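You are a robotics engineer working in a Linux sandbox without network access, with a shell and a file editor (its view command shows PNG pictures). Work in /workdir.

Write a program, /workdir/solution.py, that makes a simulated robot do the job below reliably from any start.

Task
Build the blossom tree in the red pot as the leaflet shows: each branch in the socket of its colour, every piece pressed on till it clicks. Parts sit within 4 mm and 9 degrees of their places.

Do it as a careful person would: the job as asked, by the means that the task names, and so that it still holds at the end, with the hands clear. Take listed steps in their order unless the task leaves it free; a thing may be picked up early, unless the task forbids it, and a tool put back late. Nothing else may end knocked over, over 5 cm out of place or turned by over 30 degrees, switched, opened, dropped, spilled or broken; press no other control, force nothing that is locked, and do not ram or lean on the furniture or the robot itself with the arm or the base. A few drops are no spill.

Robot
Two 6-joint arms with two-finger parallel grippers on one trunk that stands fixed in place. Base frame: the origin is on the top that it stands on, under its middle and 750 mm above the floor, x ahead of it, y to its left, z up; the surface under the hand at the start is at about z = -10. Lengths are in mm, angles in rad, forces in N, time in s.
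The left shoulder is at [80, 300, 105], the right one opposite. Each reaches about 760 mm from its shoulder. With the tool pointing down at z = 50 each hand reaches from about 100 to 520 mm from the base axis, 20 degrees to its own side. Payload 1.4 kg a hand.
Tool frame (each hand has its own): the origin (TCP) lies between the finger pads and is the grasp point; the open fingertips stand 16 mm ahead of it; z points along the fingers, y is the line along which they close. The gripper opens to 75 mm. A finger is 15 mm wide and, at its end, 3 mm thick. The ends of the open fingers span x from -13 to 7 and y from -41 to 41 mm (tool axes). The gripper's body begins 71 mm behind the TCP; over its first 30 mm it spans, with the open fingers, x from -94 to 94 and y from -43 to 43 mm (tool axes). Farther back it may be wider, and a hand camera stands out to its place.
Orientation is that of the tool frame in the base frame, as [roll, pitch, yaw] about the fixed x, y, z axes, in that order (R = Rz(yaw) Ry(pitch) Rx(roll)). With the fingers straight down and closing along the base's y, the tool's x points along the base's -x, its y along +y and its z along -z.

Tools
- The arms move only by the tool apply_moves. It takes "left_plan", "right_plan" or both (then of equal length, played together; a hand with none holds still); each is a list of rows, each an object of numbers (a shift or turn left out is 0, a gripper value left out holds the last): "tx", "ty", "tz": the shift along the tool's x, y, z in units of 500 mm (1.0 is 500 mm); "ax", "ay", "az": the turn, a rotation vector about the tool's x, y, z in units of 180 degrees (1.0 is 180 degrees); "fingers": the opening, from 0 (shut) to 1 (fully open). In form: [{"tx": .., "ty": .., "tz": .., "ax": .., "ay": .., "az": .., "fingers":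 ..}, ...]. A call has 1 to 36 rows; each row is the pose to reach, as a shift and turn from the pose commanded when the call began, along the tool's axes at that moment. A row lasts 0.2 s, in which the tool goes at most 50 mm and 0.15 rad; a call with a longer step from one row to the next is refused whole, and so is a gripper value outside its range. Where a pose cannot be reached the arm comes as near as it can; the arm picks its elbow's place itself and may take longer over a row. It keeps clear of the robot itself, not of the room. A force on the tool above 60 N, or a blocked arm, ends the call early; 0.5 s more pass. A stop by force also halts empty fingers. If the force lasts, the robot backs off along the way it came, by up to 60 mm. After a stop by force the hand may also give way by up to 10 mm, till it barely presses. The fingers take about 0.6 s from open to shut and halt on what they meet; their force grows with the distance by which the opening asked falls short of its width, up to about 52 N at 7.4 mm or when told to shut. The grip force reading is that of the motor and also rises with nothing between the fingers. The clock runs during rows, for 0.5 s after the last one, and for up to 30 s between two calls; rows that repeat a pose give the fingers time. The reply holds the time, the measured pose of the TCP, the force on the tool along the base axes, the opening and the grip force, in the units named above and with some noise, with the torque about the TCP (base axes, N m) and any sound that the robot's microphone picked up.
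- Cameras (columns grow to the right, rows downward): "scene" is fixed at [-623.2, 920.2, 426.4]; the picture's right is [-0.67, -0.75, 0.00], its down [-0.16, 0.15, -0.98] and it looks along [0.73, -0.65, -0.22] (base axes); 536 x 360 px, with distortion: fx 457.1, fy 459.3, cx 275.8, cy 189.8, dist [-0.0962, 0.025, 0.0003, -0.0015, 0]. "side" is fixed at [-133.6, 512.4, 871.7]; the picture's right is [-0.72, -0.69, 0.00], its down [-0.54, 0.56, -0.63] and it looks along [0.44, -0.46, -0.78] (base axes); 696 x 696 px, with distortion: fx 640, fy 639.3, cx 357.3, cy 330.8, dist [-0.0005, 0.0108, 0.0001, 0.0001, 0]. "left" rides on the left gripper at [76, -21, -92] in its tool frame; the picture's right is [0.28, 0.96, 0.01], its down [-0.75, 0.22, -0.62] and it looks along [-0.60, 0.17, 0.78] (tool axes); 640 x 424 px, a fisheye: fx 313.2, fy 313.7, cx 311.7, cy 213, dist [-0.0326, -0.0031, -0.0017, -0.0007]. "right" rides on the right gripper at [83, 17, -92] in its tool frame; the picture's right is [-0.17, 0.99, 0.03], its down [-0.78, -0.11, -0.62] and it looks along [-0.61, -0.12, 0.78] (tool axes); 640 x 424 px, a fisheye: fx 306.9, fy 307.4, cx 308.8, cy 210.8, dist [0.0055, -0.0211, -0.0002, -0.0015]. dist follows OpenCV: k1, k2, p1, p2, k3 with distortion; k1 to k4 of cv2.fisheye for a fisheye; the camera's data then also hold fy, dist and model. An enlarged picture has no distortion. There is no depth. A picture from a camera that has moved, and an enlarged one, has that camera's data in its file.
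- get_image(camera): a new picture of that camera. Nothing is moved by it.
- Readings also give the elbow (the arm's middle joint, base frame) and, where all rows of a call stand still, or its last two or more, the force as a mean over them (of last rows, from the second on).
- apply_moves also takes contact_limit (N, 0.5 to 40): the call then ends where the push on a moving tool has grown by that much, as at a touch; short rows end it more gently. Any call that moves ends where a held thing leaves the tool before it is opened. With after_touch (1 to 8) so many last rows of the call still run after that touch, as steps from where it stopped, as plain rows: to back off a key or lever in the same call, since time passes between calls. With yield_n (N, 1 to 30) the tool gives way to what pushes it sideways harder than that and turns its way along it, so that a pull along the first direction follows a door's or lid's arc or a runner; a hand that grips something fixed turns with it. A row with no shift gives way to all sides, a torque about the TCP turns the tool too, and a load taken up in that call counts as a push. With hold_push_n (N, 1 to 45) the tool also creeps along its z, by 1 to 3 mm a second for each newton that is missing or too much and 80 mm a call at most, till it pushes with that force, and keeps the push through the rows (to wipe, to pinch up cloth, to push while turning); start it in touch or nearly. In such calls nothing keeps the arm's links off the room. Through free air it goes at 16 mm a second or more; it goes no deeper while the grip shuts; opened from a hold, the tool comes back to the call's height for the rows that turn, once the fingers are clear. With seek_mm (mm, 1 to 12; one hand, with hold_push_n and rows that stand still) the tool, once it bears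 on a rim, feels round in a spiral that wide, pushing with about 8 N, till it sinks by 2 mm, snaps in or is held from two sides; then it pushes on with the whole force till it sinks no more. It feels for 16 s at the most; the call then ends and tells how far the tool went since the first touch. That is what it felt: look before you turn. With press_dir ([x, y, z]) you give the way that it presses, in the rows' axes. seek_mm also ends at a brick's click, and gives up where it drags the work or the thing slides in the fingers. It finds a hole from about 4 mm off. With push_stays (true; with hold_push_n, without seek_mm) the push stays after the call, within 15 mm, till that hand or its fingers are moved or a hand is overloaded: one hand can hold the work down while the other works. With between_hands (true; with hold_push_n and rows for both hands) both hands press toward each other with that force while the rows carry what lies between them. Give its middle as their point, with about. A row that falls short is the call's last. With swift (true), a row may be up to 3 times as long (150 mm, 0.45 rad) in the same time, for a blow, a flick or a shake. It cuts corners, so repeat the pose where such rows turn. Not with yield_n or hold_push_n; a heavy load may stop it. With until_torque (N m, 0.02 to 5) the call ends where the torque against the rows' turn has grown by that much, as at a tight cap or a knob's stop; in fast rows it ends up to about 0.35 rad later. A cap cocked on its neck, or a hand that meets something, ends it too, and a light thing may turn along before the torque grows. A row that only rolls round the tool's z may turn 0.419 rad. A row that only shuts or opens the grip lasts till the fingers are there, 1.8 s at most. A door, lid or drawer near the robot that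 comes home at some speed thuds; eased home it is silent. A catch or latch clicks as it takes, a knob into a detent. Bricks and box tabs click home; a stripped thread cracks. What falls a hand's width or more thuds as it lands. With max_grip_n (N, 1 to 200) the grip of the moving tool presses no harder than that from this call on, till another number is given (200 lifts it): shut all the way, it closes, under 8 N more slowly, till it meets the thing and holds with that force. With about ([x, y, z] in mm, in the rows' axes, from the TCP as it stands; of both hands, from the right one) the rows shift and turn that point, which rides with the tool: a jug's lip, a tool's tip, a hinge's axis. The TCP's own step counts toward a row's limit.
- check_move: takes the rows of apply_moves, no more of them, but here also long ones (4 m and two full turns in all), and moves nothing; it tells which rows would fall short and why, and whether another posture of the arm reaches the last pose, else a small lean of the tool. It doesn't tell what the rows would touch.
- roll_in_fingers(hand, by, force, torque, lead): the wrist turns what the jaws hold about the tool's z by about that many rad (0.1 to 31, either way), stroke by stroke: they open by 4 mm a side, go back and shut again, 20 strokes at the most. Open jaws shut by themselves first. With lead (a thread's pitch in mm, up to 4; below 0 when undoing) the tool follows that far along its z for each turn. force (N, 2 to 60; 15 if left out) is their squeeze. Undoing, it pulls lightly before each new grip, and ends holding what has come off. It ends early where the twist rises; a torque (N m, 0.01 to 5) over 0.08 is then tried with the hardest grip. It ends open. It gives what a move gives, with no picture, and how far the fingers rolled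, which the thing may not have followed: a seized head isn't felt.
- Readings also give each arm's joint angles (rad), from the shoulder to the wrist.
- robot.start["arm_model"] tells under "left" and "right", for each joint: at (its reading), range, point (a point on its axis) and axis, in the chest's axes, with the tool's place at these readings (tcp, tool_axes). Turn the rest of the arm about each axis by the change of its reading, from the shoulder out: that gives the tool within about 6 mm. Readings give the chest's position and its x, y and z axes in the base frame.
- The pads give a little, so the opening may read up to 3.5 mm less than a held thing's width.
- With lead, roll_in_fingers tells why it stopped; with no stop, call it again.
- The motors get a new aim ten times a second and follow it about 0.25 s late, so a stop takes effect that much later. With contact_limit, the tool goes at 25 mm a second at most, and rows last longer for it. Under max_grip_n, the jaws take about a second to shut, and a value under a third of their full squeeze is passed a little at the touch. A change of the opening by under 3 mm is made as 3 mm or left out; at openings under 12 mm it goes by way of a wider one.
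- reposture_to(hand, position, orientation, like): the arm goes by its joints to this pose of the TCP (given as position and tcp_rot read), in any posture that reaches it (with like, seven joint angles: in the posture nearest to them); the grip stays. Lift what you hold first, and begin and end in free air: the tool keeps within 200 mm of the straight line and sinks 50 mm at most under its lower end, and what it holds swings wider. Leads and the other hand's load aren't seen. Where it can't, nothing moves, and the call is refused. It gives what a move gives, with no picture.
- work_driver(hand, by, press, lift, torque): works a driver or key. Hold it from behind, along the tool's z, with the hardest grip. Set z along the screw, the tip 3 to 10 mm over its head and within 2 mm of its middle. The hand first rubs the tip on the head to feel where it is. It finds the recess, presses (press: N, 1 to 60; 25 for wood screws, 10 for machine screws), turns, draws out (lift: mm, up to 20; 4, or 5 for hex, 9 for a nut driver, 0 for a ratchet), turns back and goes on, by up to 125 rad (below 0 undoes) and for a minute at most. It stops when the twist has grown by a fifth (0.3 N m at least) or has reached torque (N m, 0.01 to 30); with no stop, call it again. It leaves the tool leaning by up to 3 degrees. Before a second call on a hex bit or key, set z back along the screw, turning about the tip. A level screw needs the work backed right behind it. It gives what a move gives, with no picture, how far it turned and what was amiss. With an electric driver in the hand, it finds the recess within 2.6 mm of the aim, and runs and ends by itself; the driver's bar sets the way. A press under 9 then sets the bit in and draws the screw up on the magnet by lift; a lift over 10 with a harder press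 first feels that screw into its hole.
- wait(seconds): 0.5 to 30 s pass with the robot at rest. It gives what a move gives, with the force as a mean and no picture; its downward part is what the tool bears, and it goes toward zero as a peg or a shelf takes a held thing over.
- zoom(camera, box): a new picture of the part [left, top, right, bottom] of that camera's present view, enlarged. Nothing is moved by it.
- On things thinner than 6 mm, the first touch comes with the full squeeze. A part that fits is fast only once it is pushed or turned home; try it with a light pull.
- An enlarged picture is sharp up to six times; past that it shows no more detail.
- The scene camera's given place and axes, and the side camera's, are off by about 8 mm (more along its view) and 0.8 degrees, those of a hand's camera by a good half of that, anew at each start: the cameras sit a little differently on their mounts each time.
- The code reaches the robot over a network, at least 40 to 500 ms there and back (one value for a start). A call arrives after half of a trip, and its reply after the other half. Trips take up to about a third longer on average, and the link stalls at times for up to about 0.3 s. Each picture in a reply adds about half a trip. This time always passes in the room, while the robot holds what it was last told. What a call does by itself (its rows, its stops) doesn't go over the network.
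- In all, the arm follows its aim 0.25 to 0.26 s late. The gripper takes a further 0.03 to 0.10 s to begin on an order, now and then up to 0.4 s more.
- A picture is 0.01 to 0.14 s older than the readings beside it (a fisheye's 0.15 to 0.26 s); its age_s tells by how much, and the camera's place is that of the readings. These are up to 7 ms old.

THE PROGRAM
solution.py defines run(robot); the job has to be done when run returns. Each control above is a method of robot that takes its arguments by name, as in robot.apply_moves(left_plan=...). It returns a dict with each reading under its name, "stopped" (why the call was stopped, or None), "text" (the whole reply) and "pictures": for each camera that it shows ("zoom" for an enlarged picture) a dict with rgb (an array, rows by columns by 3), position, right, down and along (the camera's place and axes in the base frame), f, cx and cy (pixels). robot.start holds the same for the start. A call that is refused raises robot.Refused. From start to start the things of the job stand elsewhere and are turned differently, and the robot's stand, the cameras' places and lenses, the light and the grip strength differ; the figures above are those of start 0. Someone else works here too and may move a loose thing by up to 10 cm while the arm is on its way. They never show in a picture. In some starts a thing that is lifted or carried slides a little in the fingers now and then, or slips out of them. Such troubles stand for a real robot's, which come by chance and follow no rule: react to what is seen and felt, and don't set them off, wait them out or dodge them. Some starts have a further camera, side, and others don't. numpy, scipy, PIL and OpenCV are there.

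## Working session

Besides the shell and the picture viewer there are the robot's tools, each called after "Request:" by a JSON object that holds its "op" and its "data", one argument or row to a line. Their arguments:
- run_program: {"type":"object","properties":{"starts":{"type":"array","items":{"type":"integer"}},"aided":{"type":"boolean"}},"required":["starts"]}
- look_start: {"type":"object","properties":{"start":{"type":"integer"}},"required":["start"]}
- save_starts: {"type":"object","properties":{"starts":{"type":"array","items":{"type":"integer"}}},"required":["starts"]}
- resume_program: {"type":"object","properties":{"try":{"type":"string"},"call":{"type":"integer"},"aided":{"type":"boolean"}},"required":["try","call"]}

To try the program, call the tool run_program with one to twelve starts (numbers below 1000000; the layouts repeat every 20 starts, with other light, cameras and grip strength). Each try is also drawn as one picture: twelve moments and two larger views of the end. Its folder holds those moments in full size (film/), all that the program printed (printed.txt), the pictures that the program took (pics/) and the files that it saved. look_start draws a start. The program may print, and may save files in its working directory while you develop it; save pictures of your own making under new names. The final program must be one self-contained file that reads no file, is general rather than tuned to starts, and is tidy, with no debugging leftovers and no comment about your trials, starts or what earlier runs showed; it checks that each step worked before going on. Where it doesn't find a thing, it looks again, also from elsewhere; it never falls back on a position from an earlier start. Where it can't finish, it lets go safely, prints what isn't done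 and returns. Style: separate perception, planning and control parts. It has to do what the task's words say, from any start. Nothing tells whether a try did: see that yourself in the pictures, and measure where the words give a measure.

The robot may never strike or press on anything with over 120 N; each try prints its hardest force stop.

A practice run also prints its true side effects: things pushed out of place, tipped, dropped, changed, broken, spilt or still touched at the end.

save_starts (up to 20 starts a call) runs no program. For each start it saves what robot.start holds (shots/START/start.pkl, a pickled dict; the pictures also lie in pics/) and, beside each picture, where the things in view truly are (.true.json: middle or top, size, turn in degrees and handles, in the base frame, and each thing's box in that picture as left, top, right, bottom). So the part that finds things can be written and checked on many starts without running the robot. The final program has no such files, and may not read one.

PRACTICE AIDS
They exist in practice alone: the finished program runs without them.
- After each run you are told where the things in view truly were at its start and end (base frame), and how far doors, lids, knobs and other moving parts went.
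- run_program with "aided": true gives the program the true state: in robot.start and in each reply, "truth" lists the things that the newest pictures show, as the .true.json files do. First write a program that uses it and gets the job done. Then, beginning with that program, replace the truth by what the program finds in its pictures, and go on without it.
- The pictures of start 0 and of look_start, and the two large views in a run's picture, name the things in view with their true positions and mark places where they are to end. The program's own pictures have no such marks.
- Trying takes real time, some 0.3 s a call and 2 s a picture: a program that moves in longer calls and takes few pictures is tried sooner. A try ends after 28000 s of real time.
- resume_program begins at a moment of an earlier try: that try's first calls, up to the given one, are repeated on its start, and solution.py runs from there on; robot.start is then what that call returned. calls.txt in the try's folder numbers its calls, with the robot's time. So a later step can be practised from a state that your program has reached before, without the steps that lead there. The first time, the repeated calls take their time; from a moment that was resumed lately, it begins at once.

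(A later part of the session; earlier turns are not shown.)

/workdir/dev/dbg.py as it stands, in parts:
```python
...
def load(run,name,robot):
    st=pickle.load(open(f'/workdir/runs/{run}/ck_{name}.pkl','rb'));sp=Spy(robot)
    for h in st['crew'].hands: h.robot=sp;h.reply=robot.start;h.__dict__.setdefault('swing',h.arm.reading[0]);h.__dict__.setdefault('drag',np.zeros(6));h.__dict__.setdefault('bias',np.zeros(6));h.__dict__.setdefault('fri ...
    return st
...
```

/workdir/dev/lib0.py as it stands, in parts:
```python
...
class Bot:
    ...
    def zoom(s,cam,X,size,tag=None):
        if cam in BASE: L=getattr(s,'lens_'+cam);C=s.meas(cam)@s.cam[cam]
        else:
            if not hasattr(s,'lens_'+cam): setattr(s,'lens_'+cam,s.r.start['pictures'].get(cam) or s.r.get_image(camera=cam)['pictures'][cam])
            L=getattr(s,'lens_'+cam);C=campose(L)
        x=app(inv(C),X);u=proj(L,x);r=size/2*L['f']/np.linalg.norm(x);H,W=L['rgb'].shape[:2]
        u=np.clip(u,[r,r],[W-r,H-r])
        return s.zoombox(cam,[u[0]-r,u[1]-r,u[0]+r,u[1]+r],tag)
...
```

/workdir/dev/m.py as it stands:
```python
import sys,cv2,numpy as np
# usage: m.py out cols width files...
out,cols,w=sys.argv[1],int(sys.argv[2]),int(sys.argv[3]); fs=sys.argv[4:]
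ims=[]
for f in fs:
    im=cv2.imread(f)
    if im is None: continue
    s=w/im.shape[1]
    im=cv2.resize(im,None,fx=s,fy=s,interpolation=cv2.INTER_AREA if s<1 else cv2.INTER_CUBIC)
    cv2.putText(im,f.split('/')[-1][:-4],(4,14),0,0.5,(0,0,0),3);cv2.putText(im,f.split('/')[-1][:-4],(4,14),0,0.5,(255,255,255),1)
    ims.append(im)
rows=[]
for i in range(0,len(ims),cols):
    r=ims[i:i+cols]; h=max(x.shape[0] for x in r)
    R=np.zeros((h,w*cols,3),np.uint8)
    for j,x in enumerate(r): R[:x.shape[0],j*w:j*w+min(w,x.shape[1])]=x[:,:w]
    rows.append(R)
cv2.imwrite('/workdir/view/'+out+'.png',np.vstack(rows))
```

Request:
{"op": "run_program", "data": {
  "starts": [88,189,2290,391,44492,593,694,777795,896,997,1098,1199]
}}

```text
start 88: the program ran to its end; ended at 1958 s after 877 calls; force stops 0; side effects: none; picture: runs/052_start88/film.png
truly, at the start (base frame, mm): tree trunk middle [378.0, 207.0, 76.0], turned -78.0 degrees; red banded branch middle [196.0, 457.0, 35.0], turned -50.0 degrees; blue banded branch middle [309.0, 346.0, 35.0], turned 77.0 degrees; white banded branch middle [280.0, 482.0, 35.0], turned -126.0 degrees; green banded branch middle [221.0, 334.0, 35.0], turned 150.0 degrees; yellow blossom middle [341.0, -196.0, 17.0], turned -81.0 degrees; yellow blossom middle [347.0, -256.0, 17.0], turned -75.0 degrees; yellow blossom middle [374.0, -135.0, 17.0], turned -78.0 degrees; yellow blossom middle [406.0, -301.0, 17.0], turned -64.0 degrees; green leaf sprig middle [447.0, -180.0, 17.0], turned -88.0 degrees; yellow blossom middle [396.0, -191.0, 17.0], turned -88.0 degrees; yellow blossom middle [361.0, -304.0, 17.0], turned -74.0 degrees; green leaf sprig middle [333.0, -148.0, 17.0], turned -84.0 degrees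; yellow blossom middle [425.0, -64.0, 17.0], turned -78.0 degrees; yellow blossom middle [448.0, -242.0, 17.0], turned -85.0 degrees; green leaf sprig middle [310.0, -104.0, 17.0], turned -85.0 degrees
truly, at the end (base frame, mm): tree trunk middle [266.0, 156.0, 95.0], turned -90.0 degrees; red banded branch middle [226.0, 89.0, 94.0], turned -91.0 degrees; blue banded branch middle [231.0, 222.0, 103.0], turned -91.0 degrees; white banded branch middle [313.0, 110.0, 118.0], turned -92.0 degrees; green banded branch middle [310.0, 200.0, 127.0], turned -90.0 degrees; yellow blossom middle [208.0, 211.0, 137.0], turned 2.0 degrees; yellow blossom middle [202.0, 46.0, 122.0], turned -11.0 degrees; yellow blossom middle [341.0, 229.0, 156.0], turned -30.0 degrees; yellow blossom middle [330.0, 128.0, 152.0], turned -10.0 degrees; green leaf sprig middle [296.0, 89.0, 141.0], turned -7.0 degrees; yellow blossom middle [258.0, 133.0, 162.0], turned 7.0 degrees; yellow blossom middle [248.0, 77.0, 128.0], turned -9.0 degrees; green leaf sprig middle [202.0, 101.0, 117.0], turned -8.0 degrees; yellow blossom middle [294.0, 220.0, 162.0], turned -104.0 degrees; yellow blossom middle [254.0, 178.0, 173.0], turned -69.0 degrees; green leaf sprig middle [254.0, 234.0, 126.0], turned -60.0 degrees

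start 189: the program ran to its end; ended at 2456 s after 960 calls; force stops 0; side effects: none; picture: runs/052_start189/film.png
truly, at the start (base frame, mm): tree trunk middle [396.0, 165.0, 74.0], turned -86.0 degrees; red banded branch middle [246.0, 436.0, 32.0], turned -58.0 degrees; blue banded branch middle [346.0, 311.0, 32.0], turned 69.0 degrees; white banded branch middle [335.0, 450.0, 32.0], turned -134.0 degrees; green banded branch middle [255.0, 311.0, 32.0], turned 142.0 degrees; yellow blossom middle [299.0, -111.0, 14.0], turned -75.0 degrees; yellow blossom middle [408.0, -168.0, 14.0], turned -77.0 degrees; yellow blossom middle [353.0, -175.0, 14.0], turned -77.0 degrees; yellow blossom middle [380.0, -317.0, 14.0], turned -94.0 degrees; green leaf sprig middle [310.0, -224.0, 14.0], turned -76.0 degrees; yellow blossom middle [361.0, -226.0, 14.0], turned -102.0 degrees; yellow blossom middle [301.0, -345.0, 14.0], turned -84.0 degrees; green leaf sprig middle [313.0, -154.0, 14.0], turned -67.0 degrees; yellow blossom middle [337.0, -284.0, 14.0], turned -93.0 degrees; yellow blossom middle [403.0, -279.0, 14.0], turned -87.0 degrees; green leaf sprig middle [294.0, -289.0, 14.0], turned -95.0 degrees
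truly, at the end (base frame, mm): tree trunk middle [294.0, 123.0, 94.0], turned -88.0 degrees; red banded branch middle [256.0, 53.0, 92.0], turned -89.0 degrees; blue banded branch middle [255.0, 189.0, 102.0], turned -88.0 degrees; white banded branch middle [344.0, 77.0, 117.0], turned -89.0 degrees; green banded branch middle [338.0, 170.0, 127.0], turned -88.0 degrees; yellow blossom middle [320.0, 189.0, 162.0], turned -27.0 degrees; yellow blossom middle [281.0, 145.0, 174.0], turned 6.0 degrees; yellow blossom middle [379.0, 48.0, 147.0], turned -38.0 degrees; yellow blossom middle [232.0, 177.0, 137.0], turned -72.0 degrees; green leaf sprig middle [278.0, 202.0, 126.0], turned 1.0 degrees; yellow blossom middle [232.0, 231.0, 132.0], turned 19.0 degrees; yellow blossom middle [279.0, 41.0, 128.0], turned -6.0 degrees; green leaf sprig middle [328.0, 55.0, 141.0], turned -113.0 degrees; yellow blossom middle [233.0, 7.0, 122.0], turned -5.0 degrees; yellow blossom middle [361.0, 96.0, 153.0], turned -6.0 degrees; green leaf sprig middle [231.0, 63.0, 116.0], turned -6.0 degrees
blossom on the blue branch (tip): stopped in row 6 (right hand): the held thing left the tool; the commanded pose is now the measured one
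sprig on the white branch (right): stopped in row 5 (right hand): the held thing left the tool; the commanded pose is now the measured one

start 2290: the program ran to its end; ended at 1530 s after 609 calls; force stops 0; side effects: none; picture: runs/052_start2290/film.png
truly, at the start (base frame, mm): tree trunk middle [413.0, 132.0, 84.0], turned -91.0 degrees; red banded branch middle [288.0, 414.0, 39.0], turned -63.0 degrees; blue banded branch middle [381.0, 279.0, 39.0], turned 64.0 degrees; white banded branch middle [384.0, 419.0, 39.0], turned -139.0 degrees; green banded branch middle [285.0, 289.0, 39.0], turned 137.0 degrees; yellow blossom middle [280.0, -143.0, 19.0], turned -82.0 degrees; yellow blossom middle [256.0, -305.0, 19.0], turned -96.0 degrees; yellow blossom middle [344.0, -195.0, 19.0], turned -90.0 degrees; yellow blossom middle [335.0, -378.0, 19.0], turned -92.0 degrees; green leaf sprig middle [388.0, -243.0, 19.0], turned -77.0 degrees; yellow blossom middle [283.0, -190.0, 19.0], turned -92.0 degrees; yellow blossom middle [253.0, -367.0, 19.0], turned -76.0 degrees; green leaf sprig middle [318.0, -251.0, 19.0], turned -79.0 degrees; yellow blossom middle [401.0, -135.0, 19.0], turned -82.0 degrees; yellow blossom middle [272.0, -258.0, 19.0], turned -92.0 degrees; green leaf sprig middle [395.0, -302.0, 19.0], turned -94.0 degrees
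truly, at the end (base frame, mm): tree trunk middle [297.0, 107.0, 105.0], turned -83.0 degrees; red banded branch middle [263.0, 28.0, 104.0], turned -84.0 degrees; blue banded branch middle [249.0, 173.0, 114.0], turned -82.0 degrees; white banded branch middle [354.0, 63.0, 130.0], turned -83.0 degrees; green banded branch middle [338.0, 161.0, 140.0], turned -82.0 degrees; yellow blossom middle [280.0, -143.0, 19.0], turned -82.0 degrees; yellow blossom middle [288.0, 18.0, 141.0], turned 31.0 degrees; yellow blossom middle [344.0, -195.0, 19.0], turned -90.0 degrees; yellow blossom middle [335.0, -378.0, 19.0], turned -92.0 degrees; green leaf sprig middle [388.0, -243.0, 19.0], turned -77.0 degrees; yellow blossom middle [283.0, -190.0, 19.0], turned -92.0 degrees; yellow blossom middle [244.0, -22.0, 135.0], turned -3.0 degrees; green leaf sprig middle [236.0, 37.0, 129.0], turned 0.0 degrees; yellow blossom middle [401.0, -135.0, 19.0], turned -82.0 degrees; yellow blossom middle [272.0, -258.0, 19.0], turned -92.0 degrees; green leaf sprig middle [272.0, 189.0, 139.0], turned -66.0 degrees
blossom on the red branch (left): the blossom is not where it was
blossom on the blue branch (left): the blossom on the blue branch (left) did not click
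blossom on the blue branch (left): the blossom on the blue branch (left) did not click
blossom on the blue branch (left): the blossom on the blue branch (left) did not click
blossom on the blue branch (left): the blossom on the blue branch (left) did not click
blossom on the blue branch (left): stopped in row 15 (right hand): the arm was blocked (hand on something outside); the commanded pose is now the measured one
blossom on the blue branch (left): the blossom on the blue branch (left) did not click
blossom on the blue branch (left): the blossom on the blue branch (left) did not click
Stopped: the blossom on the blue branch (left) could not be fitted.
Not done: blossom on the blue branch (left), blossom on the blue branch (tip), sprig on the white branch (right), blossom on the white branch (left), blossom on the white branch (tip), sprig on the green branch (right), blossom on the green branch (left), blossom on the green branch (tip), blossom on the trunk (right), blossom on the trunk (left)

start 391: the program ran to its end; ended at 2365 s after 907 calls; force stops 0; side effects: none; picture: runs/052_start391/film.png
truly, at the start (base frame, mm): tree trunk middle [364.0, 218.0, 81.0], turned -76.0 degrees; red banded branch middle [167.0, 456.0, 37.0], turned -47.0 degrees; blue banded branch middle [292.0, 351.0, 37.0], turned 80.0 degrees; white banded branch middle [258.0, 486.0, 37.0], turned -123.0 degrees; green banded branch middle [198.0, 335.0, 37.0], turned 153.0 degrees; yellow blossom middle [312.0, -63.0, 17.0], turned -80.0 degrees; yellow blossom middle [403.0, -170.0, 17.0], turned -82.0 degrees; yellow blossom middle [372.0, -111.0, 17.0], turned -70.0 degrees; yellow blossom middle [408.0, -291.0, 17.0], turned -79.0 degrees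; green leaf sprig middle [333.0, -188.0, 17.0], turned -76.0 degrees; yellow blossom middle [337.0, -237.0, 17.0], turned -82.0 degrees; yellow blossom middle [348.0, -307.0, 17.0], turned -95.0 degrees; green leaf sprig middle [330.0, -136.0, 17.0], turned -89.0 degrees; yellow blossom middle [451.0, -149.0, 17.0], turned -68.0 degrees; yellow blossom middle [427.0, -51.0, 17.0], turned -56.0 degrees; green leaf sprig middle [443.0, -210.0, 17.0], turned -74.0 degrees
truly, at the end (base frame, mm): tree trunk middle [266.0, 177.0, 103.0], turned -90.0 degrees; red banded branch middle [223.0, 105.0, 101.0], turned -91.0 degrees; blue banded branch middle [227.0, 248.0, 111.0], turned -90.0 degrees; white banded branch middle [317.0, 128.0, 127.0], turned -91.0 degrees; green banded branch middle [314.0, 226.0, 137.0], turned -90.0 degrees; yellow blossom middle [202.0, 237.0, 148.0], turned 16.0 degrees; yellow blossom middle [253.0, 201.0, 187.0], turned 6.0 degrees; yellow blossom middle [296.0, 246.0, 175.0], turned -104.0 degrees; yellow blossom middle [352.0, 96.0, 158.0], turned -7.0 degrees; green leaf sprig middle [197.0, 117.0, 126.0], turned -11.0 degrees; yellow blossom middle [198.0, 57.0, 132.0], turned -7.0 degrees; yellow blossom middle [247.0, 91.0, 138.0], turned -7.0 degrees; green leaf sprig middle [299.0, 105.0, 152.0], turned -6.0 degrees; yellow blossom middle [336.0, 147.0, 164.0], turned -9.0 degrees; yellow blossom middle [205.0, 294.0, 142.0], turned -47.0 degrees; green leaf sprig middle [334.0, 206.0, 162.0], turned 76.0 degrees

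start 44492: the program ran to its end; ended at 2309 s after 943 calls; force stops 0; side effects: none; picture: runs/052_start44492/film.png
truly, at the start (base frame, mm): tree trunk middle [385.0, 192.0, 74.0], turned -81.0 degrees; red banded branch middle [211.0, 447.0, 31.0], turned -53.0 degrees; blue banded branch middle [324.0, 332.0, 31.0], turned 74.0 degrees; white banded branch middle [302.0, 469.0, 31.0], turned -129.0 degrees; green banded branch middle [231.0, 324.0, 30.0], turned 147.0 degrees; yellow blossom middle [433.0, -140.0, 11.0], turned -94.0 degrees; yellow blossom middle [389.0, -192.0, 11.0], turned -84.0 degrees; yellow blossom middle [321.0, -203.0, 11.0], turned -76.0 degrees; yellow blossom middle [419.0, -75.0, 11.0], turned -93.0 degrees; green leaf sprig middle [382.0, -236.0, 11.0], turned -86.0 degrees; yellow blossom middle [310.0, -155.0, 11.0], turned -81.0 degrees; yellow blossom middle [325.0, -317.0, 11.0], turned -84.0 degrees; green leaf sprig middle [319.0, -266.0, 11.0], turned -68.0 degrees; yellow blossom middle [375.0, -143.0, 11.0], turned -82.0 degrees; yellow blossom middle [433.0, -260.0, 11.0], turned -88.0 degrees; green leaf sprig middle [401.0, -301.0, 11.0], turned -76.0 degrees
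truly, at the end (base frame, mm): tree trunk middle [293.0, 145.0, 95.0], turned -94.0 degrees; red banded branch middle [247.0, 77.0, 93.0], turned -95.0 degrees; blue banded branch middle [259.0, 217.0, 103.0], turned -94.0 degrees; white banded branch middle [339.0, 94.0, 118.0], turned -95.0 degrees; green banded branch middle [342.0, 189.0, 128.0], turned -94.0 degrees; yellow blossom middle [282.0, 169.0, 176.0], turned -72.0 degrees; yellow blossom middle [359.0, 111.0, 155.0], turned -85.0 degrees; yellow blossom middle [219.0, 32.0, 123.0], turned -14.0 degrees; yellow blossom middle [326.0, 210.0, 165.0], turned -105.0 degrees; green leaf sprig middle [361.0, 169.0, 153.0], turned -15.0 degrees; yellow blossom middle [234.0, 207.0, 139.0], turned -2.0 degrees; yellow blossom middle [269.0, 63.0, 129.0], turned -11.0 degrees; green leaf sprig middle [222.0, 90.0, 117.0], turned -14.0 degrees; yellow blossom middle [376.0, 217.0, 159.0], turned -73.0 degrees; yellow blossom middle [372.0, 60.0, 149.0], turned -11.0 degrees; green leaf sprig middle [321.0, 73.0, 143.0], turned -12.0 degrees

start 593: the program ran to its end; ended at 1781 s after 772 calls; force stops 0; side effects: none; picture: runs/052_start593/film.png
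truly, at the start (base frame, mm): tree trunk middle [383.0, 175.0, 73.0], turned -85.0 degrees; red banded branch middle [234.0, 447.0, 32.0], turned -57.0 degrees; blue banded branch middle [332.0, 322.0, 32.0], turned 70.0 degrees; white banded branch middle [321.0, 461.0, 32.0], turned -133.0 degrees; green banded branch middle [244.0, 322.0, 32.0], turned 143.0 degrees; yellow blossom middle [286.0, -121.0, 14.0], turned -89.0 degrees; yellow blossom middle [294.0, -218.0, 14.0], turned -82.0 degrees; yellow blossom middle [397.0, -163.0, 14.0], turned -89.0 degrees; yellow blossom middle [360.0, -311.0, 14.0], turned -98.0 degrees; green leaf sprig middle [350.0, -267.0, 14.0], turned -82.0 degrees; yellow blossom middle [283.0, -167.0, 14.0], turned -85.0 degrees; yellow blossom middle [337.0, -179.0, 14.0], turned -80.0 degrees; green leaf sprig middle [398.0, -275.0, 14.0], turned -85.0 degrees; yellow blossom middle [347.0, -221.0, 14.0], turned -83.0 degrees; yellow blossom middle [328.0, -101.0, 14.0], turned -73.0 degrees; green leaf sprig middle [397.0, -224.0, 14.0], turned -73.0 degrees
truly, at the end (base frame, mm): tree trunk middle [276.0, 101.0, 93.0], turned -84.0 degrees; red banded branch middle [244.0, 30.0, 91.0], turned -85.0 degrees; blue banded branch middle [234.0, 162.0, 100.0], turned -84.0 degrees; white banded branch middle [328.0, 60.0, 115.0], turned -85.0 degrees; green banded branch middle [316.0, 150.0, 125.0], turned -84.0 degrees; yellow blossom middle [297.0, 167.0, 159.0], turned -20.0 degrees; yellow blossom middle [225.0, -16.0, 120.0], turned -1.0 degrees; yellow blossom middle [271.0, 77.0, 159.0], turned -31.0 degrees; yellow blossom middle [212.0, 149.0, 135.0], turned 8.0 degrees; green leaf sprig middle [255.0, 177.0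, 124.0], turned -67.0 degrees; yellow blossom middle [209.0, 202.0, 129.0], turned -52.0 degrees; yellow blossom middle [363.0, 34.0, 144.0], turned 0.0 degrees; green leaf sprig middle [313.0, 38.0, 139.0], turned -1.0 degrees; yellow blossom middle [343.0, 80.0, 150.0], turned -74.0 degrees; yellow blossom middle [343.0, 181.0, 153.0], turned -38.0 degrees; green leaf sprig middle [336.0, 134.0, 148.0], turned -23.0 degrees

start 694: the program ran to its end; ended at 2021 s after 905 calls; force stops 0; side effects: none; picture: runs/052_start694/film.png
truly, at the start (base frame, mm): tree trunk middle [397.0, 119.0, 78.0], turned -93.0 degrees; red banded branch middle [282.0, 406.0, 35.0], turned -65.0 degrees; blue banded branch middle [368.0, 269.0, 35.0], turned 62.0 degrees; white banded branch middle [376.0, 408.0, 35.0], turned -141.0 degrees; green banded branch middle [275.0, 281.0, 35.0], turned 135.0 degrees; yellow blossom middle [311.0, -262.0, 16.0], turned -77.0 degrees; yellow blossom middle [228.0, -323.0, 16.0], turned -79.0 degrees; yellow blossom middle [305.0, -215.0, 16.0], turned -95.0 degrees; yellow blossom middle [295.0, -387.0, 16.0], turned -103.0 degrees; green leaf sprig middle [256.0, -214.0, 16.0], turned -90.0 degrees; yellow blossom middle [366.0, -268.0, 16.0], turned -96.0 degrees; yellow blossom middle [245.0, -380.0, 16.0], turned -101.0 degrees; green leaf sprig middle [364.0, -196.0, 16.0], turned -90.0 degrees; yellow blossom middle [355.0, -149.0, 16.0], turned -79.0 degrees; yellow blossom middle [251.0, -273.0, 16.0], turned -98.0 degrees; green leaf sprig middle [339.0, -339.0, 16.0], turned -88.0 degrees
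truly, at the end (base frame, mm): tree trunk middle [275.0, 104.0, 99.0], turned -96.0 degrees; red banded branch middle [226.0, 38.0, 97.0], turned -97.0 degrees; blue banded branch middle [245.0, 177.0, 107.0], turned -96.0 degrees; white banded branch middle [320.0, 51.0, 123.0], turned -97.0 degrees; green banded branch middle [327.0, 146.0, 133.0], turned -96.0 degrees; yellow blossom middle [351.0, 16.0, 154.0], turned -121.0 degrees; yellow blossom middle [248.0, 22.0, 134.0], turned 62.0 degrees; yellow blossom middle [311.0, 168.0, 170.0], turned -2.0 degrees; yellow blossom middle [227.0, 224.0, 138.0], turned -64.0 degrees; green leaf sprig middle [202.0, 52.0, 122.0], turned -13.0 degrees; yellow blossom middle [264.0, 80.0, 169.0], turned -74.0 degrees; yellow blossom middle [196.0, -6.0, 128.0], turned -89.0 degrees; green leaf sprig middle [300.0, 31.0, 148.0], turned -12.0 degrees; yellow blossom middle [265.0, 129.0, 181.0], turned -2.0 degrees; yellow blossom middle [219.0, 169.0, 144.0], turned -109.0 degrees; green leaf sprig middle [345.0, 125.0, 158.0], turned 106.0 degrees
sprig on the blue branch (right): the sprig is not where it was

start 777795: the program ran to its end; ended at 2930 s after 1250 calls; force stops 0; side effects: none; picture: runs/052_start777795/film.png
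truly, at the start (base frame, mm): tree trunk middle [379.0, 181.0, 81.0], turned -82.0 degrees; red banded branch middle [211.0, 441.0, 39.0], turned -54.0 degrees; blue banded branch middle [320.0, 323.0, 39.0], turned 73.0 degrees; white banded branch middle [300.0, 461.0, 39.0], turned -130.0 degrees; green banded branch middle [229.0, 317.0, 38.0], turned 146.0 degrees; yellow blossom middle [419.0, -145.0, 20.0], turned -84.0 degrees; yellow blossom middle [410.0, -100.0, 20.0], turned -90.0 degrees; yellow blossom middle [420.0, -195.0, 20.0], turned -79.0 degrees; yellow blossom middle [367.0, -152.0, 20.0], turned -78.0 degrees; green leaf sprig middle [316.0, -318.0, 20.0], turned -97.0 degrees; yellow blossom middle [299.0, -156.0, 20.0], turned -84.0 degrees; yellow blossom middle [348.0, -205.0, 20.0], turned -66.0 degrees; green leaf sprig middle [374.0, -306.0, 20.0], turned -66.0 degrees; yellow blossom middle [301.0, -230.0, 20.0], turned -86.0 degrees; yellow blossom middle [431.0, -258.0, 20.0], turned -86.0 degrees; green leaf sprig middle [324.0, -272.0, 20.0], turned -78.0 degrees
truly, at the end (base frame, mm): tree trunk middle [291.0, 140.0, 101.0], turned -94.0 degrees; red banded branch middle [246.0, 74.0, 99.0], turned -95.0 degrees; blue banded branch middle [259.0, 210.0, 109.0], turned -94.0 degrees; white banded branch middle [336.0, 90.0, 124.0], turned -95.0 degrees; green banded branch middle [340.0, 183.0, 134.0], turned -94.0 degrees; yellow blossom middle [419.0, -145.0, 20.0], turned -84.0 degrees; yellow blossom middle [410.0, -100.0, 20.0], turned -90.0 degrees; yellow blossom middle [420.0, -195.0, 20.0], turned -79.0 degrees; yellow blossom middle [367.0, -152.0, 20.0], turned -78.0 degrees; green leaf sprig middle [118.0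, 234.0, 10.0], turned -3.0 degrees; yellow blossom middle [356.0, 107.0, 160.0], turned -10.0 degrees; yellow blossom middle [235.0, 201.0, 145.0], turned 9.0 degrees; green leaf sprig middle [318.0, 70.0, 148.0], turned -13.0 degrees; yellow blossom middle [267.0, 60.0, 135.0], turned -12.0 degrees; yellow blossom middle [368.0, 57.0, 154.0], turned -11.0 degrees; green leaf sprig middle [222.0, 87.0, 123.0], turned -13.0 degrees
red branch: the red branch did not click
green branch: the green branch does not go on
white branch: the white branch did not click
sprig on the red branch (right): the sprig or its seat is not where it should be
sprig on the green branch (right): no sprig can be gripped
sprig on the green branch (right): no sprig can be gripped
sprig on the green branch (right): no sprig can be gripped
sprig on the green branch (right): no sprig can be gripped
sprig on the green branch (right): no sprig can be gripped
sprig on the green branch (right): no sprig can be gripped
sprig on the green branch (right): no sprig can be gripped
Stopped: the sprig on the green branch (right) could not be fitted.
Not done: sprig on the green branch (right), blossom on the green branch (left), blossom on the green branch (tip), blossom on the trunk (right), blossom on the trunk (left)

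start 896: the program ran to its end; ended at 1875 s after 842 calls; force stops 0; side effects: none; picture: runs/052_start896/film.png
truly, at the start (base frame, mm): tree trunk middle [383.0, 197.0, 80.0], turned -80.0 degrees; red banded branch middle [208.0, 452.0, 38.0], turned -52.0 degrees; blue banded branch middle [319.0, 337.0, 38.0], turned 75.0 degrees; white banded branch middle [295.0, 475.0, 38.0], turned -128.0 degrees; green banded branch middle [230.0, 329.0, 38.0], turned 148.0 degrees; yellow blossom middle [326.0, -189.0, 20.0], turned -69.0 degrees; yellow blossom middle [340.0, -264.0, 20.0], turned -85.0 degrees; yellow blossom middle [429.0, -142.0, 20.0], turned -67.0 degrees; yellow blossom middle [408.0, -293.0, 20.0], turned -98.0 degrees; green leaf sprig middle [432.0, -194.0, 20.0], turned -84.0 degrees; yellow blossom middle [306.0, -100.0, 20.0], turned -80.0 degrees; yellow blossom middle [379.0, -186.0, 20.0], turned -73.0 degrees; green leaf sprig middle [332.0, -310.0, 20.0], turned -85.0 degrees; yellow blossom middle [399.0, -79.0, 20.0], turned -69.0 degrees; yellow blossom middle [448.0, -242.0, 20.0], turned -89.0 degrees; green leaf sprig middle [364.0, -129.0, 20.0], turned -76.0 degrees
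truly, at the end (base frame, mm): tree trunk middle [267.0, 160.0, 100.0], turned -83.0 degrees; red banded branch middle [235.0, 87.0, 98.0], turned -84.0 degrees; blue banded branch middle [222.0, 222.0, 108.0], turned -83.0 degrees; white banded branch middle [320.0, 120.0, 123.0], turned -84.0 degrees; green banded branch middle [306.0, 211.0, 132.0], turned -82.0 degrees; yellow blossom middle [217.0, 40.0, 128.0], turned -77.0 degrees; yellow blossom middle [259.0, 77.0, 133.0], turned -1.0 degrees; yellow blossom middle [252.0, 181.0, 179.0], turned 11.0 degrees; yellow blossom middle [336.0, 140.0, 158.0], turned 1.0 degrees; green leaf sprig middle [327.0, 195.0, 156.0], turned -61.0 degrees; yellow blossom middle [196.0, 262.0, 137.0], turned -66.0 degrees; yellow blossom middle [357.0, 94.0, 152.0], turned -2.0 degrees; green leaf sprig middle [210.0, 95.0, 122.0], turned -75.0 degrees; yellow blossom middle [332.0, 244.0, 162.0], turned -95.0 degrees; yellow blossom middle [262.0, 135.0, 167.0], turned -31.0 degrees; green leaf sprig middle [306.0, 97.0, 147.0], turned -77.0 degrees

start 997: the program ran to its end; ended at 3113 s after 1193 calls; force stops 0; side effects: none; picture: runs/052_start997/film.png
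truly, at the start (base frame, mm): tree trunk middle [368.0, 191.0, 76.0], turned -82.0 degrees; red banded branch middle [200.0, 450.0, 34.0], turned -54.0 degrees; blue banded branch middle [309.0, 332.0, 34.0], turned 73.0 degrees; white banded branch middle [289.0, 470.0, 34.0], turned -130.0 degrees; green banded branch middle [218.0, 326.0, 34.0], turned 147.0 degrees; yellow blossom middle [417.0, -184.0, 15.0], turned -66.0 degrees; yellow blossom middle [351.0, -201.0, 15.0], turned -82.0 degrees; yellow blossom middle [348.0, -156.0, 15.0], turned -95.0 degrees; yellow blossom middle [393.0, -124.0, 15.0], turned -94.0 degrees; green leaf sprig middle [283.0, -88.0, 15.0], turned -76.0 degrees; yellow blossom middle [291.0, -219.0, 15.0], turned -92.0 degrees; yellow blossom middle [301.0, -316.0, 15.0], turned -85.0 degrees; green leaf sprig middle [370.0, -252.0, 15.0], turned -89.0 degrees; yellow blossom middle [384.0, -76.0, 15.0], turned -80.0 degrees; yellow blossom middle [416.0, -258.0, 15.0], turned -86.0 degrees; green leaf sprig middle [299.0, -156.0, 15.0], turned -92.0 degrees
truly, at the end (base frame, mm): tree trunk middle [245.0, 178.0, 96.0], turned -87.0 degrees; red banded branch middle [208.0, 107.0, 95.0], turned -88.0 degrees; blue banded branch middle [205.0, 244.0, 104.0], turned -87.0 degrees; white banded branch middle [296.0, 133.0, 120.0], turned -88.0 degrees; green banded branch middle [289.0, 226.0, 129.0], turned -87.0 degrees; yellow blossom middle [417.0, -184.0, 15.0], turned -66.0 degrees; yellow blossom middle [351.0, -201.0, 15.0], turned -82.0 degrees; yellow blossom middle [348.0, -156.0, 15.0], turned -95.0 degrees; yellow blossom middle [393.0, -124.0, 15.0], turned -94.0 degrees; green leaf sprig middle [228.0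, 258.0, 128.0], turned -58.0 degrees; yellow blossom middle [182.0, 231.0, 140.0], turned -85.0 degrees; yellow blossom middle [231.0, 95.0, 130.0], turned -4.0 degrees; green leaf sprig middle [370.0, -252.0, 15.0], turned -89.0 degrees; yellow blossom middle [321.0, -10.0, 5.0], turned 20.0 degrees; yellow blossom middle [416.0, -258.0, 15.0], turned -86.0 degrees; green leaf sprig middle [299.0, -156.0, 15.0], turned -92.0 degrees
blossom on the blue branch (tip): no blossom can be gripped
blossom on the blue branch (tip): no blossom can be gripped
blossom on the blue branch (tip): the blossom is not where it was
blossom on the blue branch (tip): no blossom can be gripped
blossom on the blue branch (tip): no blossom can be gripped
blossom on the blue branch (tip): no blossom can be gripped
blossom on the blue branch (tip): no blossom can be gripped
blossom on the blue branch (tip): no blossom can be gripped
Stopped: the blossom on the blue branch (tip) could not be fitted.
Not done: blossom on the blue branch (tip), sprig on the white branch (right), blossom on the white branch (left), blossom on the white branch (tip), sprig on the green branch (right), blossom on the green branch (left), blossom on the green branch (tip), blossom on the trunk (right), blossom on the trunk (left)

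start 1098: the program ran to its end; ended at 2328 s after 926 calls; force stops 0; side effects: none; picture: runs/052_start1098/film.png
truly, at the start (base frame, mm): tree trunk middle [376.0, 220.0, 75.0], turned -77.0 degrees; red banded branch middle [189.0, 467.0, 34.0], turned -49.0 degrees; blue banded branch middle [305.0, 357.0, 34.0], turned 78.0 degrees; white banded branch middle [274.0, 493.0, 33.0], turned -125.0 degrees; green banded branch middle [216.0, 345.0, 33.0], turned 151.0 degrees; yellow blossom middle [315.0, -70.0, 15.0], turned -72.0 degrees; yellow blossom middle [382.0, -161.0, 15.0], turned -75.0 degrees; yellow blossom middle [382.0, -114.0, 15.0], turned -90.0 degrees; yellow blossom middle [405.0, -267.0, 15.0], turned -67.0 degrees; green leaf sprig middle [362.0, -276.0, 15.0], turned -68.0 degrees; yellow blossom middle [335.0, -112.0, 15.0], turned -93.0 degrees; yellow blossom middle [428.0, -150.0, 15.0], turned -66.0 degrees; green leaf sprig middle [335.0, -240.0, 15.0], turned -64.0 degrees; yellow blossom middle [345.0, -188.0, 15.0], turned -81.0 degrees; yellow blossom middle [453.0, -235.0, 15.0], turned -81.0 degrees; green leaf sprig middle [430.0, -48.0, 15.0], turned -65.0 degrees
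truly, at the end (base frame, mm): tree trunk middle [268.0, 153.0, 95.0], turned -92.0 degrees; red banded branch middle [226.0, 87.0, 93.0], turned -93.0 degrees; blue banded branch middle [234.0, 220.0, 102.0], turned -92.0 degrees; white banded branch middle [314.0, 104.0, 117.0], turned -94.0 degrees; green banded branch middle [314.0, 196.0, 127.0], turned -92.0 degrees; yellow blossom middle [215.0, 264.0, 132.0], turned -63.0 degrees; yellow blossom middle [332.0, 122.0, 152.0], turned -86.0 degrees; yellow blossom middle [346.0, 224.0, 156.0], turned -42.0 degrees; yellow blossom middle [200.0, 43.0, 122.0], turned 18.0 degrees; green leaf sprig middle [296.0, 84.0, 141.0], turned -11.0 degrees; yellow blossom middle [345.0, 73.0, 147.0], turned -8.0 degrees; yellow blossom middle [257.0, 176.0, 173.0], turned 1.0 degrees; green leaf sprig middle [202.0, 98.0, 116.0], turned -57.0 degrees; yellow blossom middle [247.0, 73.0, 128.0], turned -10.0 degrees; yellow blossom middle [259.0, 129.0, 162.0], turned 5.0 degrees; green leaf sprig middle [258.0, 232.0, 126.0], turned -63.0 degrees

start 1199: the program ran to its end; ended at 2488 s after 965 calls; force stops 0; side effects: none; picture: runs/052_start1199/film.png
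truly, at the start (base frame, mm): tree trunk middle [418.0, 78.0, 72.0], turned -101.0 degrees; red banded branch middle [349.0, 380.0, 32.0], turned -73.0 degrees; blue banded branch middle [409.0, 233.0, 32.0], turned 54.0 degrees; white banded branch middle [436.0, 369.0, 31.0], turned -149.0 degrees; green banded branch middle [324.0, 257.0, 31.0], turned 127.0 degrees; yellow blossom middle [248.0, -174.0, 14.0], turned -102.0 degrees; yellow blossom middle [199.0, -331.0, 14.0], turned -114.0 degrees; yellow blossom middle [336.0, -292.0, 14.0], turned -101.0 degrees; yellow blossom middle [240.0, -396.0, 14.0], turned -108.0 degrees; green leaf sprig middle [272.0, -295.0, 14.0], turned -104.0 degrees; yellow blossom middle [290.0, -193.0, 14.0], turned -111.0 degrees; yellow blossom middle [188.0, -374.0, 14.0], turned -110.0 degrees; green leaf sprig middle [288.0, -245.0, 14.0], turned -109.0 degrees; yellow blossom middle [337.0, -202.0, 14.0], turned -114.0 degrees; yellow blossom middle [331.0, -245.0, 14.0], turned -101.0 degrees; green leaf sprig middle [237.0, -224.0, 14.0], turned -115.0 degrees
truly, at the end (base frame, mm): tree trunk middle [318.0, 63.0, 92.0], turned -90.0 degrees; red banded branch middle [278.0, -4.0, 90.0], turned -92.0 degrees; blue banded branch middle [282.0, 128.0, 99.0], turned -90.0 degrees; white banded branch middle [364.0, 17.0, 114.0], turned -91.0 degrees; green banded branch middle [362.0, 107.0, 123.0], turned -90.0 degrees; yellow blossom middle [345.0, 126.0, 158.0], turned -27.0 degrees; yellow blossom middle [254.0, -47.0, 119.0], turned -127.0 degrees; yellow blossom middle [396.0, -13.0, 143.0], turned -111.0 degrees; yellow blossom middle [259.0, 117.0, 134.0], turned 33.0 degrees; green leaf sprig middle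 [254.0, 7.0, 113.0], turned -83.0 degrees; yellow blossom middle [309.0, 39.0, 158.0], turned -98.0 degrees; yellow blossom middle [299.0, -16.0, 124.0], turned 53.0 degrees; green leaf sprig middle [380.0, 89.0, 147.0], turned -27.0 degrees; yellow blossom middle [306.0, 85.0, 169.0], turned -68.0 degrees; yellow blossom middle [392.0, 135.0, 152.0], turned -147.0 degrees; green leaf sprig middle [305.0, 140.0, 122.0], turned -59.0 degrees
```

```bash
cd /workdir/runs/052_start2290; cat > /workdir/dev/seq.py <<'E'
import json,glob,sys,numpy as np
d=f'/workdir/runs/{sys.argv[1]}';a,b=map(int,sys.argv[2:4])
fs=sorted(glob.glob(d+'/pics/*_zoom.json'),key=lambda f:int(f.split('/')[-1].split('_')[0]));it=iter(fs);out=[];t0=0
for l in open(d+'/calls.txt'):
    n,t,_,k,*r=l.split();n=int(n);t=float(t)
    if k=='zoom':
        f=next(it);j=json.load(open(f));s=f"[{n}:p{f.split('/')[-1].split('_')[0]} {','.join('%.0f'%v for v in j['position'])}]"
    else: s={'apply_moves':'m','check_move':'c'}.get(k,k)+'%.0f'%(t-t0)+' '.join(r)
    if a<=n<=b: out.append(s)
    t0=t
print(' '.join(out))
E
python3 /workdir/dev/seq.py 052_start2290 425 530
```

```text
c0 m4 m3 [428:p478 146,219,252] m2 m1 m1 m2 m4 m4 m4 m4 m4 m4 m4 m4 m4 m2 m1 m2 [445:p496 143,224,289] m4 m6 [448:p499 348,-38,306] m7 m3 [451:p502 173,281,238] [452:p503 173,281,238] c5 m4 m3 [456:p508 133,175,258] m2 m2 m4 m4 m4 m4 m4 m4 m4 m4 m4 m2 m1 m2 [471:p523 130,179,296] m3 m6 [474:p526 320,-53,279] m7 m3 [477:p530 144,293,259] [478:p531 144,293,259] c5 m4 m2 [482:p535 184,253,253] m2 m1 m1 m1 m2 m4 m4 m4 m4 m4 m4 m4 m4 m4 m2 m1 m2 [500:p554 179,255,291] m5 m8 [503:p557 329,-41,265] m8 m3 [506:p560 160,278,214] [507:p561 160,278,214] c5 m5 m2 [511:p565 113,167,218] m2 m2 m4 m4 m4 m4 m4 m4 m4 m4 m4 m2 m1 m2 [526:p581 101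,164,256] m4 m6 [529:p584 351,-69,310] m7
```

```bash
cd /workdir/runs/052_start2290; python3 /workdir/dev/seq.py 052_start2290 385 428; rm -f /workdir/view/a.png
```

```text
[385:p433 177,294,244] m2 m1 m7 m1 m4 m2 m1 m2 [394:p443 232,62,217] [395:p444 177,294,244] m7 m7 [398:p447 191,-130,98] m4 m2 [401:p450 226,-63,75] m2 m2 m2 [405:p454 232,-67,72] m8 m3 [408:p457 133,65,210] [409:p458 123,274,211] m2 [411:p460 132,65,202] [412:p461 123,274,211] m7 m2 m4 m4 m2 [418:p468 133,67,189] [419:p469 123,274,211] m2 m2 [422:p472 134,67,228] [423:p473 123,274,211] m12 c0 m4 m3 [428:p478 146,219,252]
```

```bash
cd /workdir/runs/052_start2290/pics; python3 /workdir/dev/m.py a 4 330 461_zoom.png 468_zoom.png 469_zoom.png 473_zoom.png 478_zoom.png 496_zoom.png 502_zoom.png 560_zoom.png
```

```text
(no output)
```

View /workdir/view/a.png

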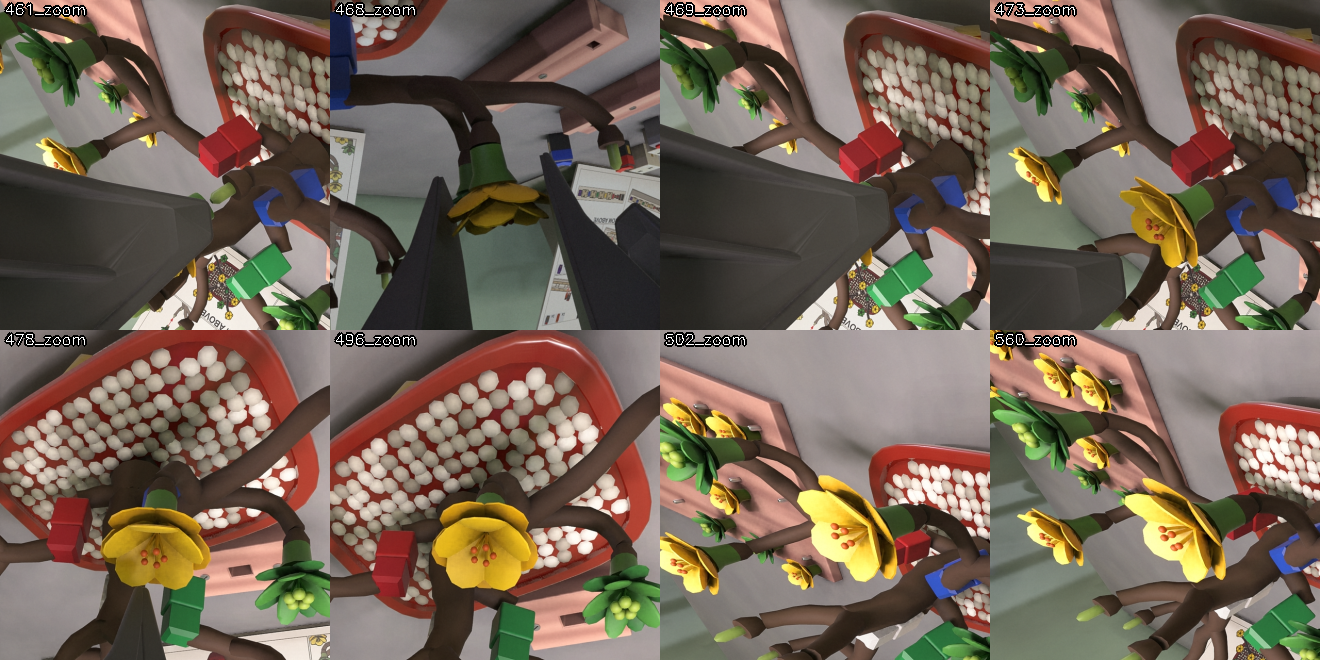

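```bash
cd /workdir; sed -n '413,422p' runs/052_start2290/calls.txt | tr '\n' ';'; cat > solution.py <<'E'
import time
def run(robot):
    def show(n,r): print(n,{k:v for k,v in r.items() if k in('heard','right_contact_force','right_opening')},'|',[l for l in r['text'].split('\n') if 'heard' in l or 'snap' in l])
    show('start',robot.start)
    for c in ('right','left'): show('zoom',robot.zoom(camera=c,box=[200,100,400,300]))
    time.sleep(.7)
    show('open',robot.apply_moves(right_plan=[{'fingers':42/75}],max_grip_n=200))
    show('back',robot.apply_moves(right_plan=[{'tz':-k*.016} for k in range(1,6)]))
E
```

```text
413 973.3 s apply_moves;414 975.4 s apply_moves;415 979.1 s apply_moves;416 982.9 s apply_moves;417 984.8 s apply_moves;418 985.0 s zoom;419 985.3 s zoom;420 986.8 s apply_moves;421 989.0 s apply_moves;422 989.2 s zoom;
```

Request:
{"op": "resume_program", "data": {
  "try": "052_start2290",
  "call": 417
}}

```text
start 2290: the program ran to its end; ended at 989 s after 4 calls; force stops 0; side effects: the hand isn't clear of bt tip11; picture: runs/053_start2290/film.png
truly, at the start (base frame, mm): tree trunk middle [413.0, 132.0, 84.0], turned -91.0 degrees; red banded branch middle [288.0, 414.0, 39.0], turned -63.0 degrees; blue banded branch middle [381.0, 279.0, 39.0], turned 64.0 degrees; white banded branch middle [384.0, 419.0, 39.0], turned -139.0 degrees; green banded branch middle [285.0, 289.0, 39.0], turned 137.0 degrees; yellow blossom middle [280.0, -143.0, 19.0], turned -82.0 degrees; yellow blossom middle [256.0, -305.0, 19.0], turned -96.0 degrees; yellow blossom middle [344.0, -195.0, 19.0], turned -90.0 degrees; yellow blossom middle [335.0, -378.0, 19.0], turned -92.0 degrees; green leaf sprig middle [388.0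, -243.0, 19.0], turned -77.0 degrees; yellow blossom middle [283.0, -190.0, 19.0], turned -92.0 degrees; yellow blossom middle [253.0, -367.0, 19.0], turned -76.0 degrees; green leaf sprig middle [318.0, -251.0, 19.0], turned -79.0 degrees; yellow blossom middle [401.0, -135.0, 19.0], turned -82.0 degrees; yellow blossom middle [272.0, -258.0, 19.0], turned -92.0 degrees; green leaf sprig middle [395.0, -302.0, 19.0], turned -94.0 degrees
truly, at the end (base frame, mm): tree trunk middle [297.0, 106.0, 105.0], turned -82.0 degrees; red banded branch middle [264.0, 28.0, 104.0], turned -83.0 degrees; blue banded branch middle [248.0, 172.0, 114.0], turned -82.0 degrees; white banded branch middle [355.0, 64.0, 130.0], turned -83.0 degrees; green banded branch middle [338.0, 161.0, 140.0], turned -82.0 degrees; yellow blossom middle [280.0, -143.0, 19.0], turned -82.0 degrees; yellow blossom middle [290.0, 18.0, 141.0], turned 31.0 degrees; yellow blossom middle [344.0, -195.0, 19.0], turned -90.0 degrees; yellow blossom middle [335.0, -378.0, 19.0], turned -92.0 degrees; green leaf sprig middle [388.0, -243.0, 19.0], turned -77.0 degrees; yellow blossom middle [283.0, -190.0, 19.0], turned -92.0 degrees; yellow blossom middle [245.0, -23.0, 135.0], turned -3.0 degrees; green leaf sprig middle [237.0, 36.0, 129.0], turned 0.0 degrees; yellow blossom middle [401.0, -135.0, 19.0], turned -82.0 degrees; yellow blossom middle [272.0, -258.0, 19.0], turned -92.0 degrees; green leaf sprig middle [271.0, 189.0, 139.0], turned -65.0 degrees
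start {'right_contact_force': [-0.5, -2.4, -0.7], 'right_opening': 29.4} | []
zoom {} | []
zoom {} | []
open {'right_contact_force': [0.4, -0.2, 1.3], 'right_opening': 42.4, 'heard': 'snap'} | ['heard: snap']
back {'right_contact_force': [-0.2, -1.3, -2.2], 'right_opening': 42.4} | []
```

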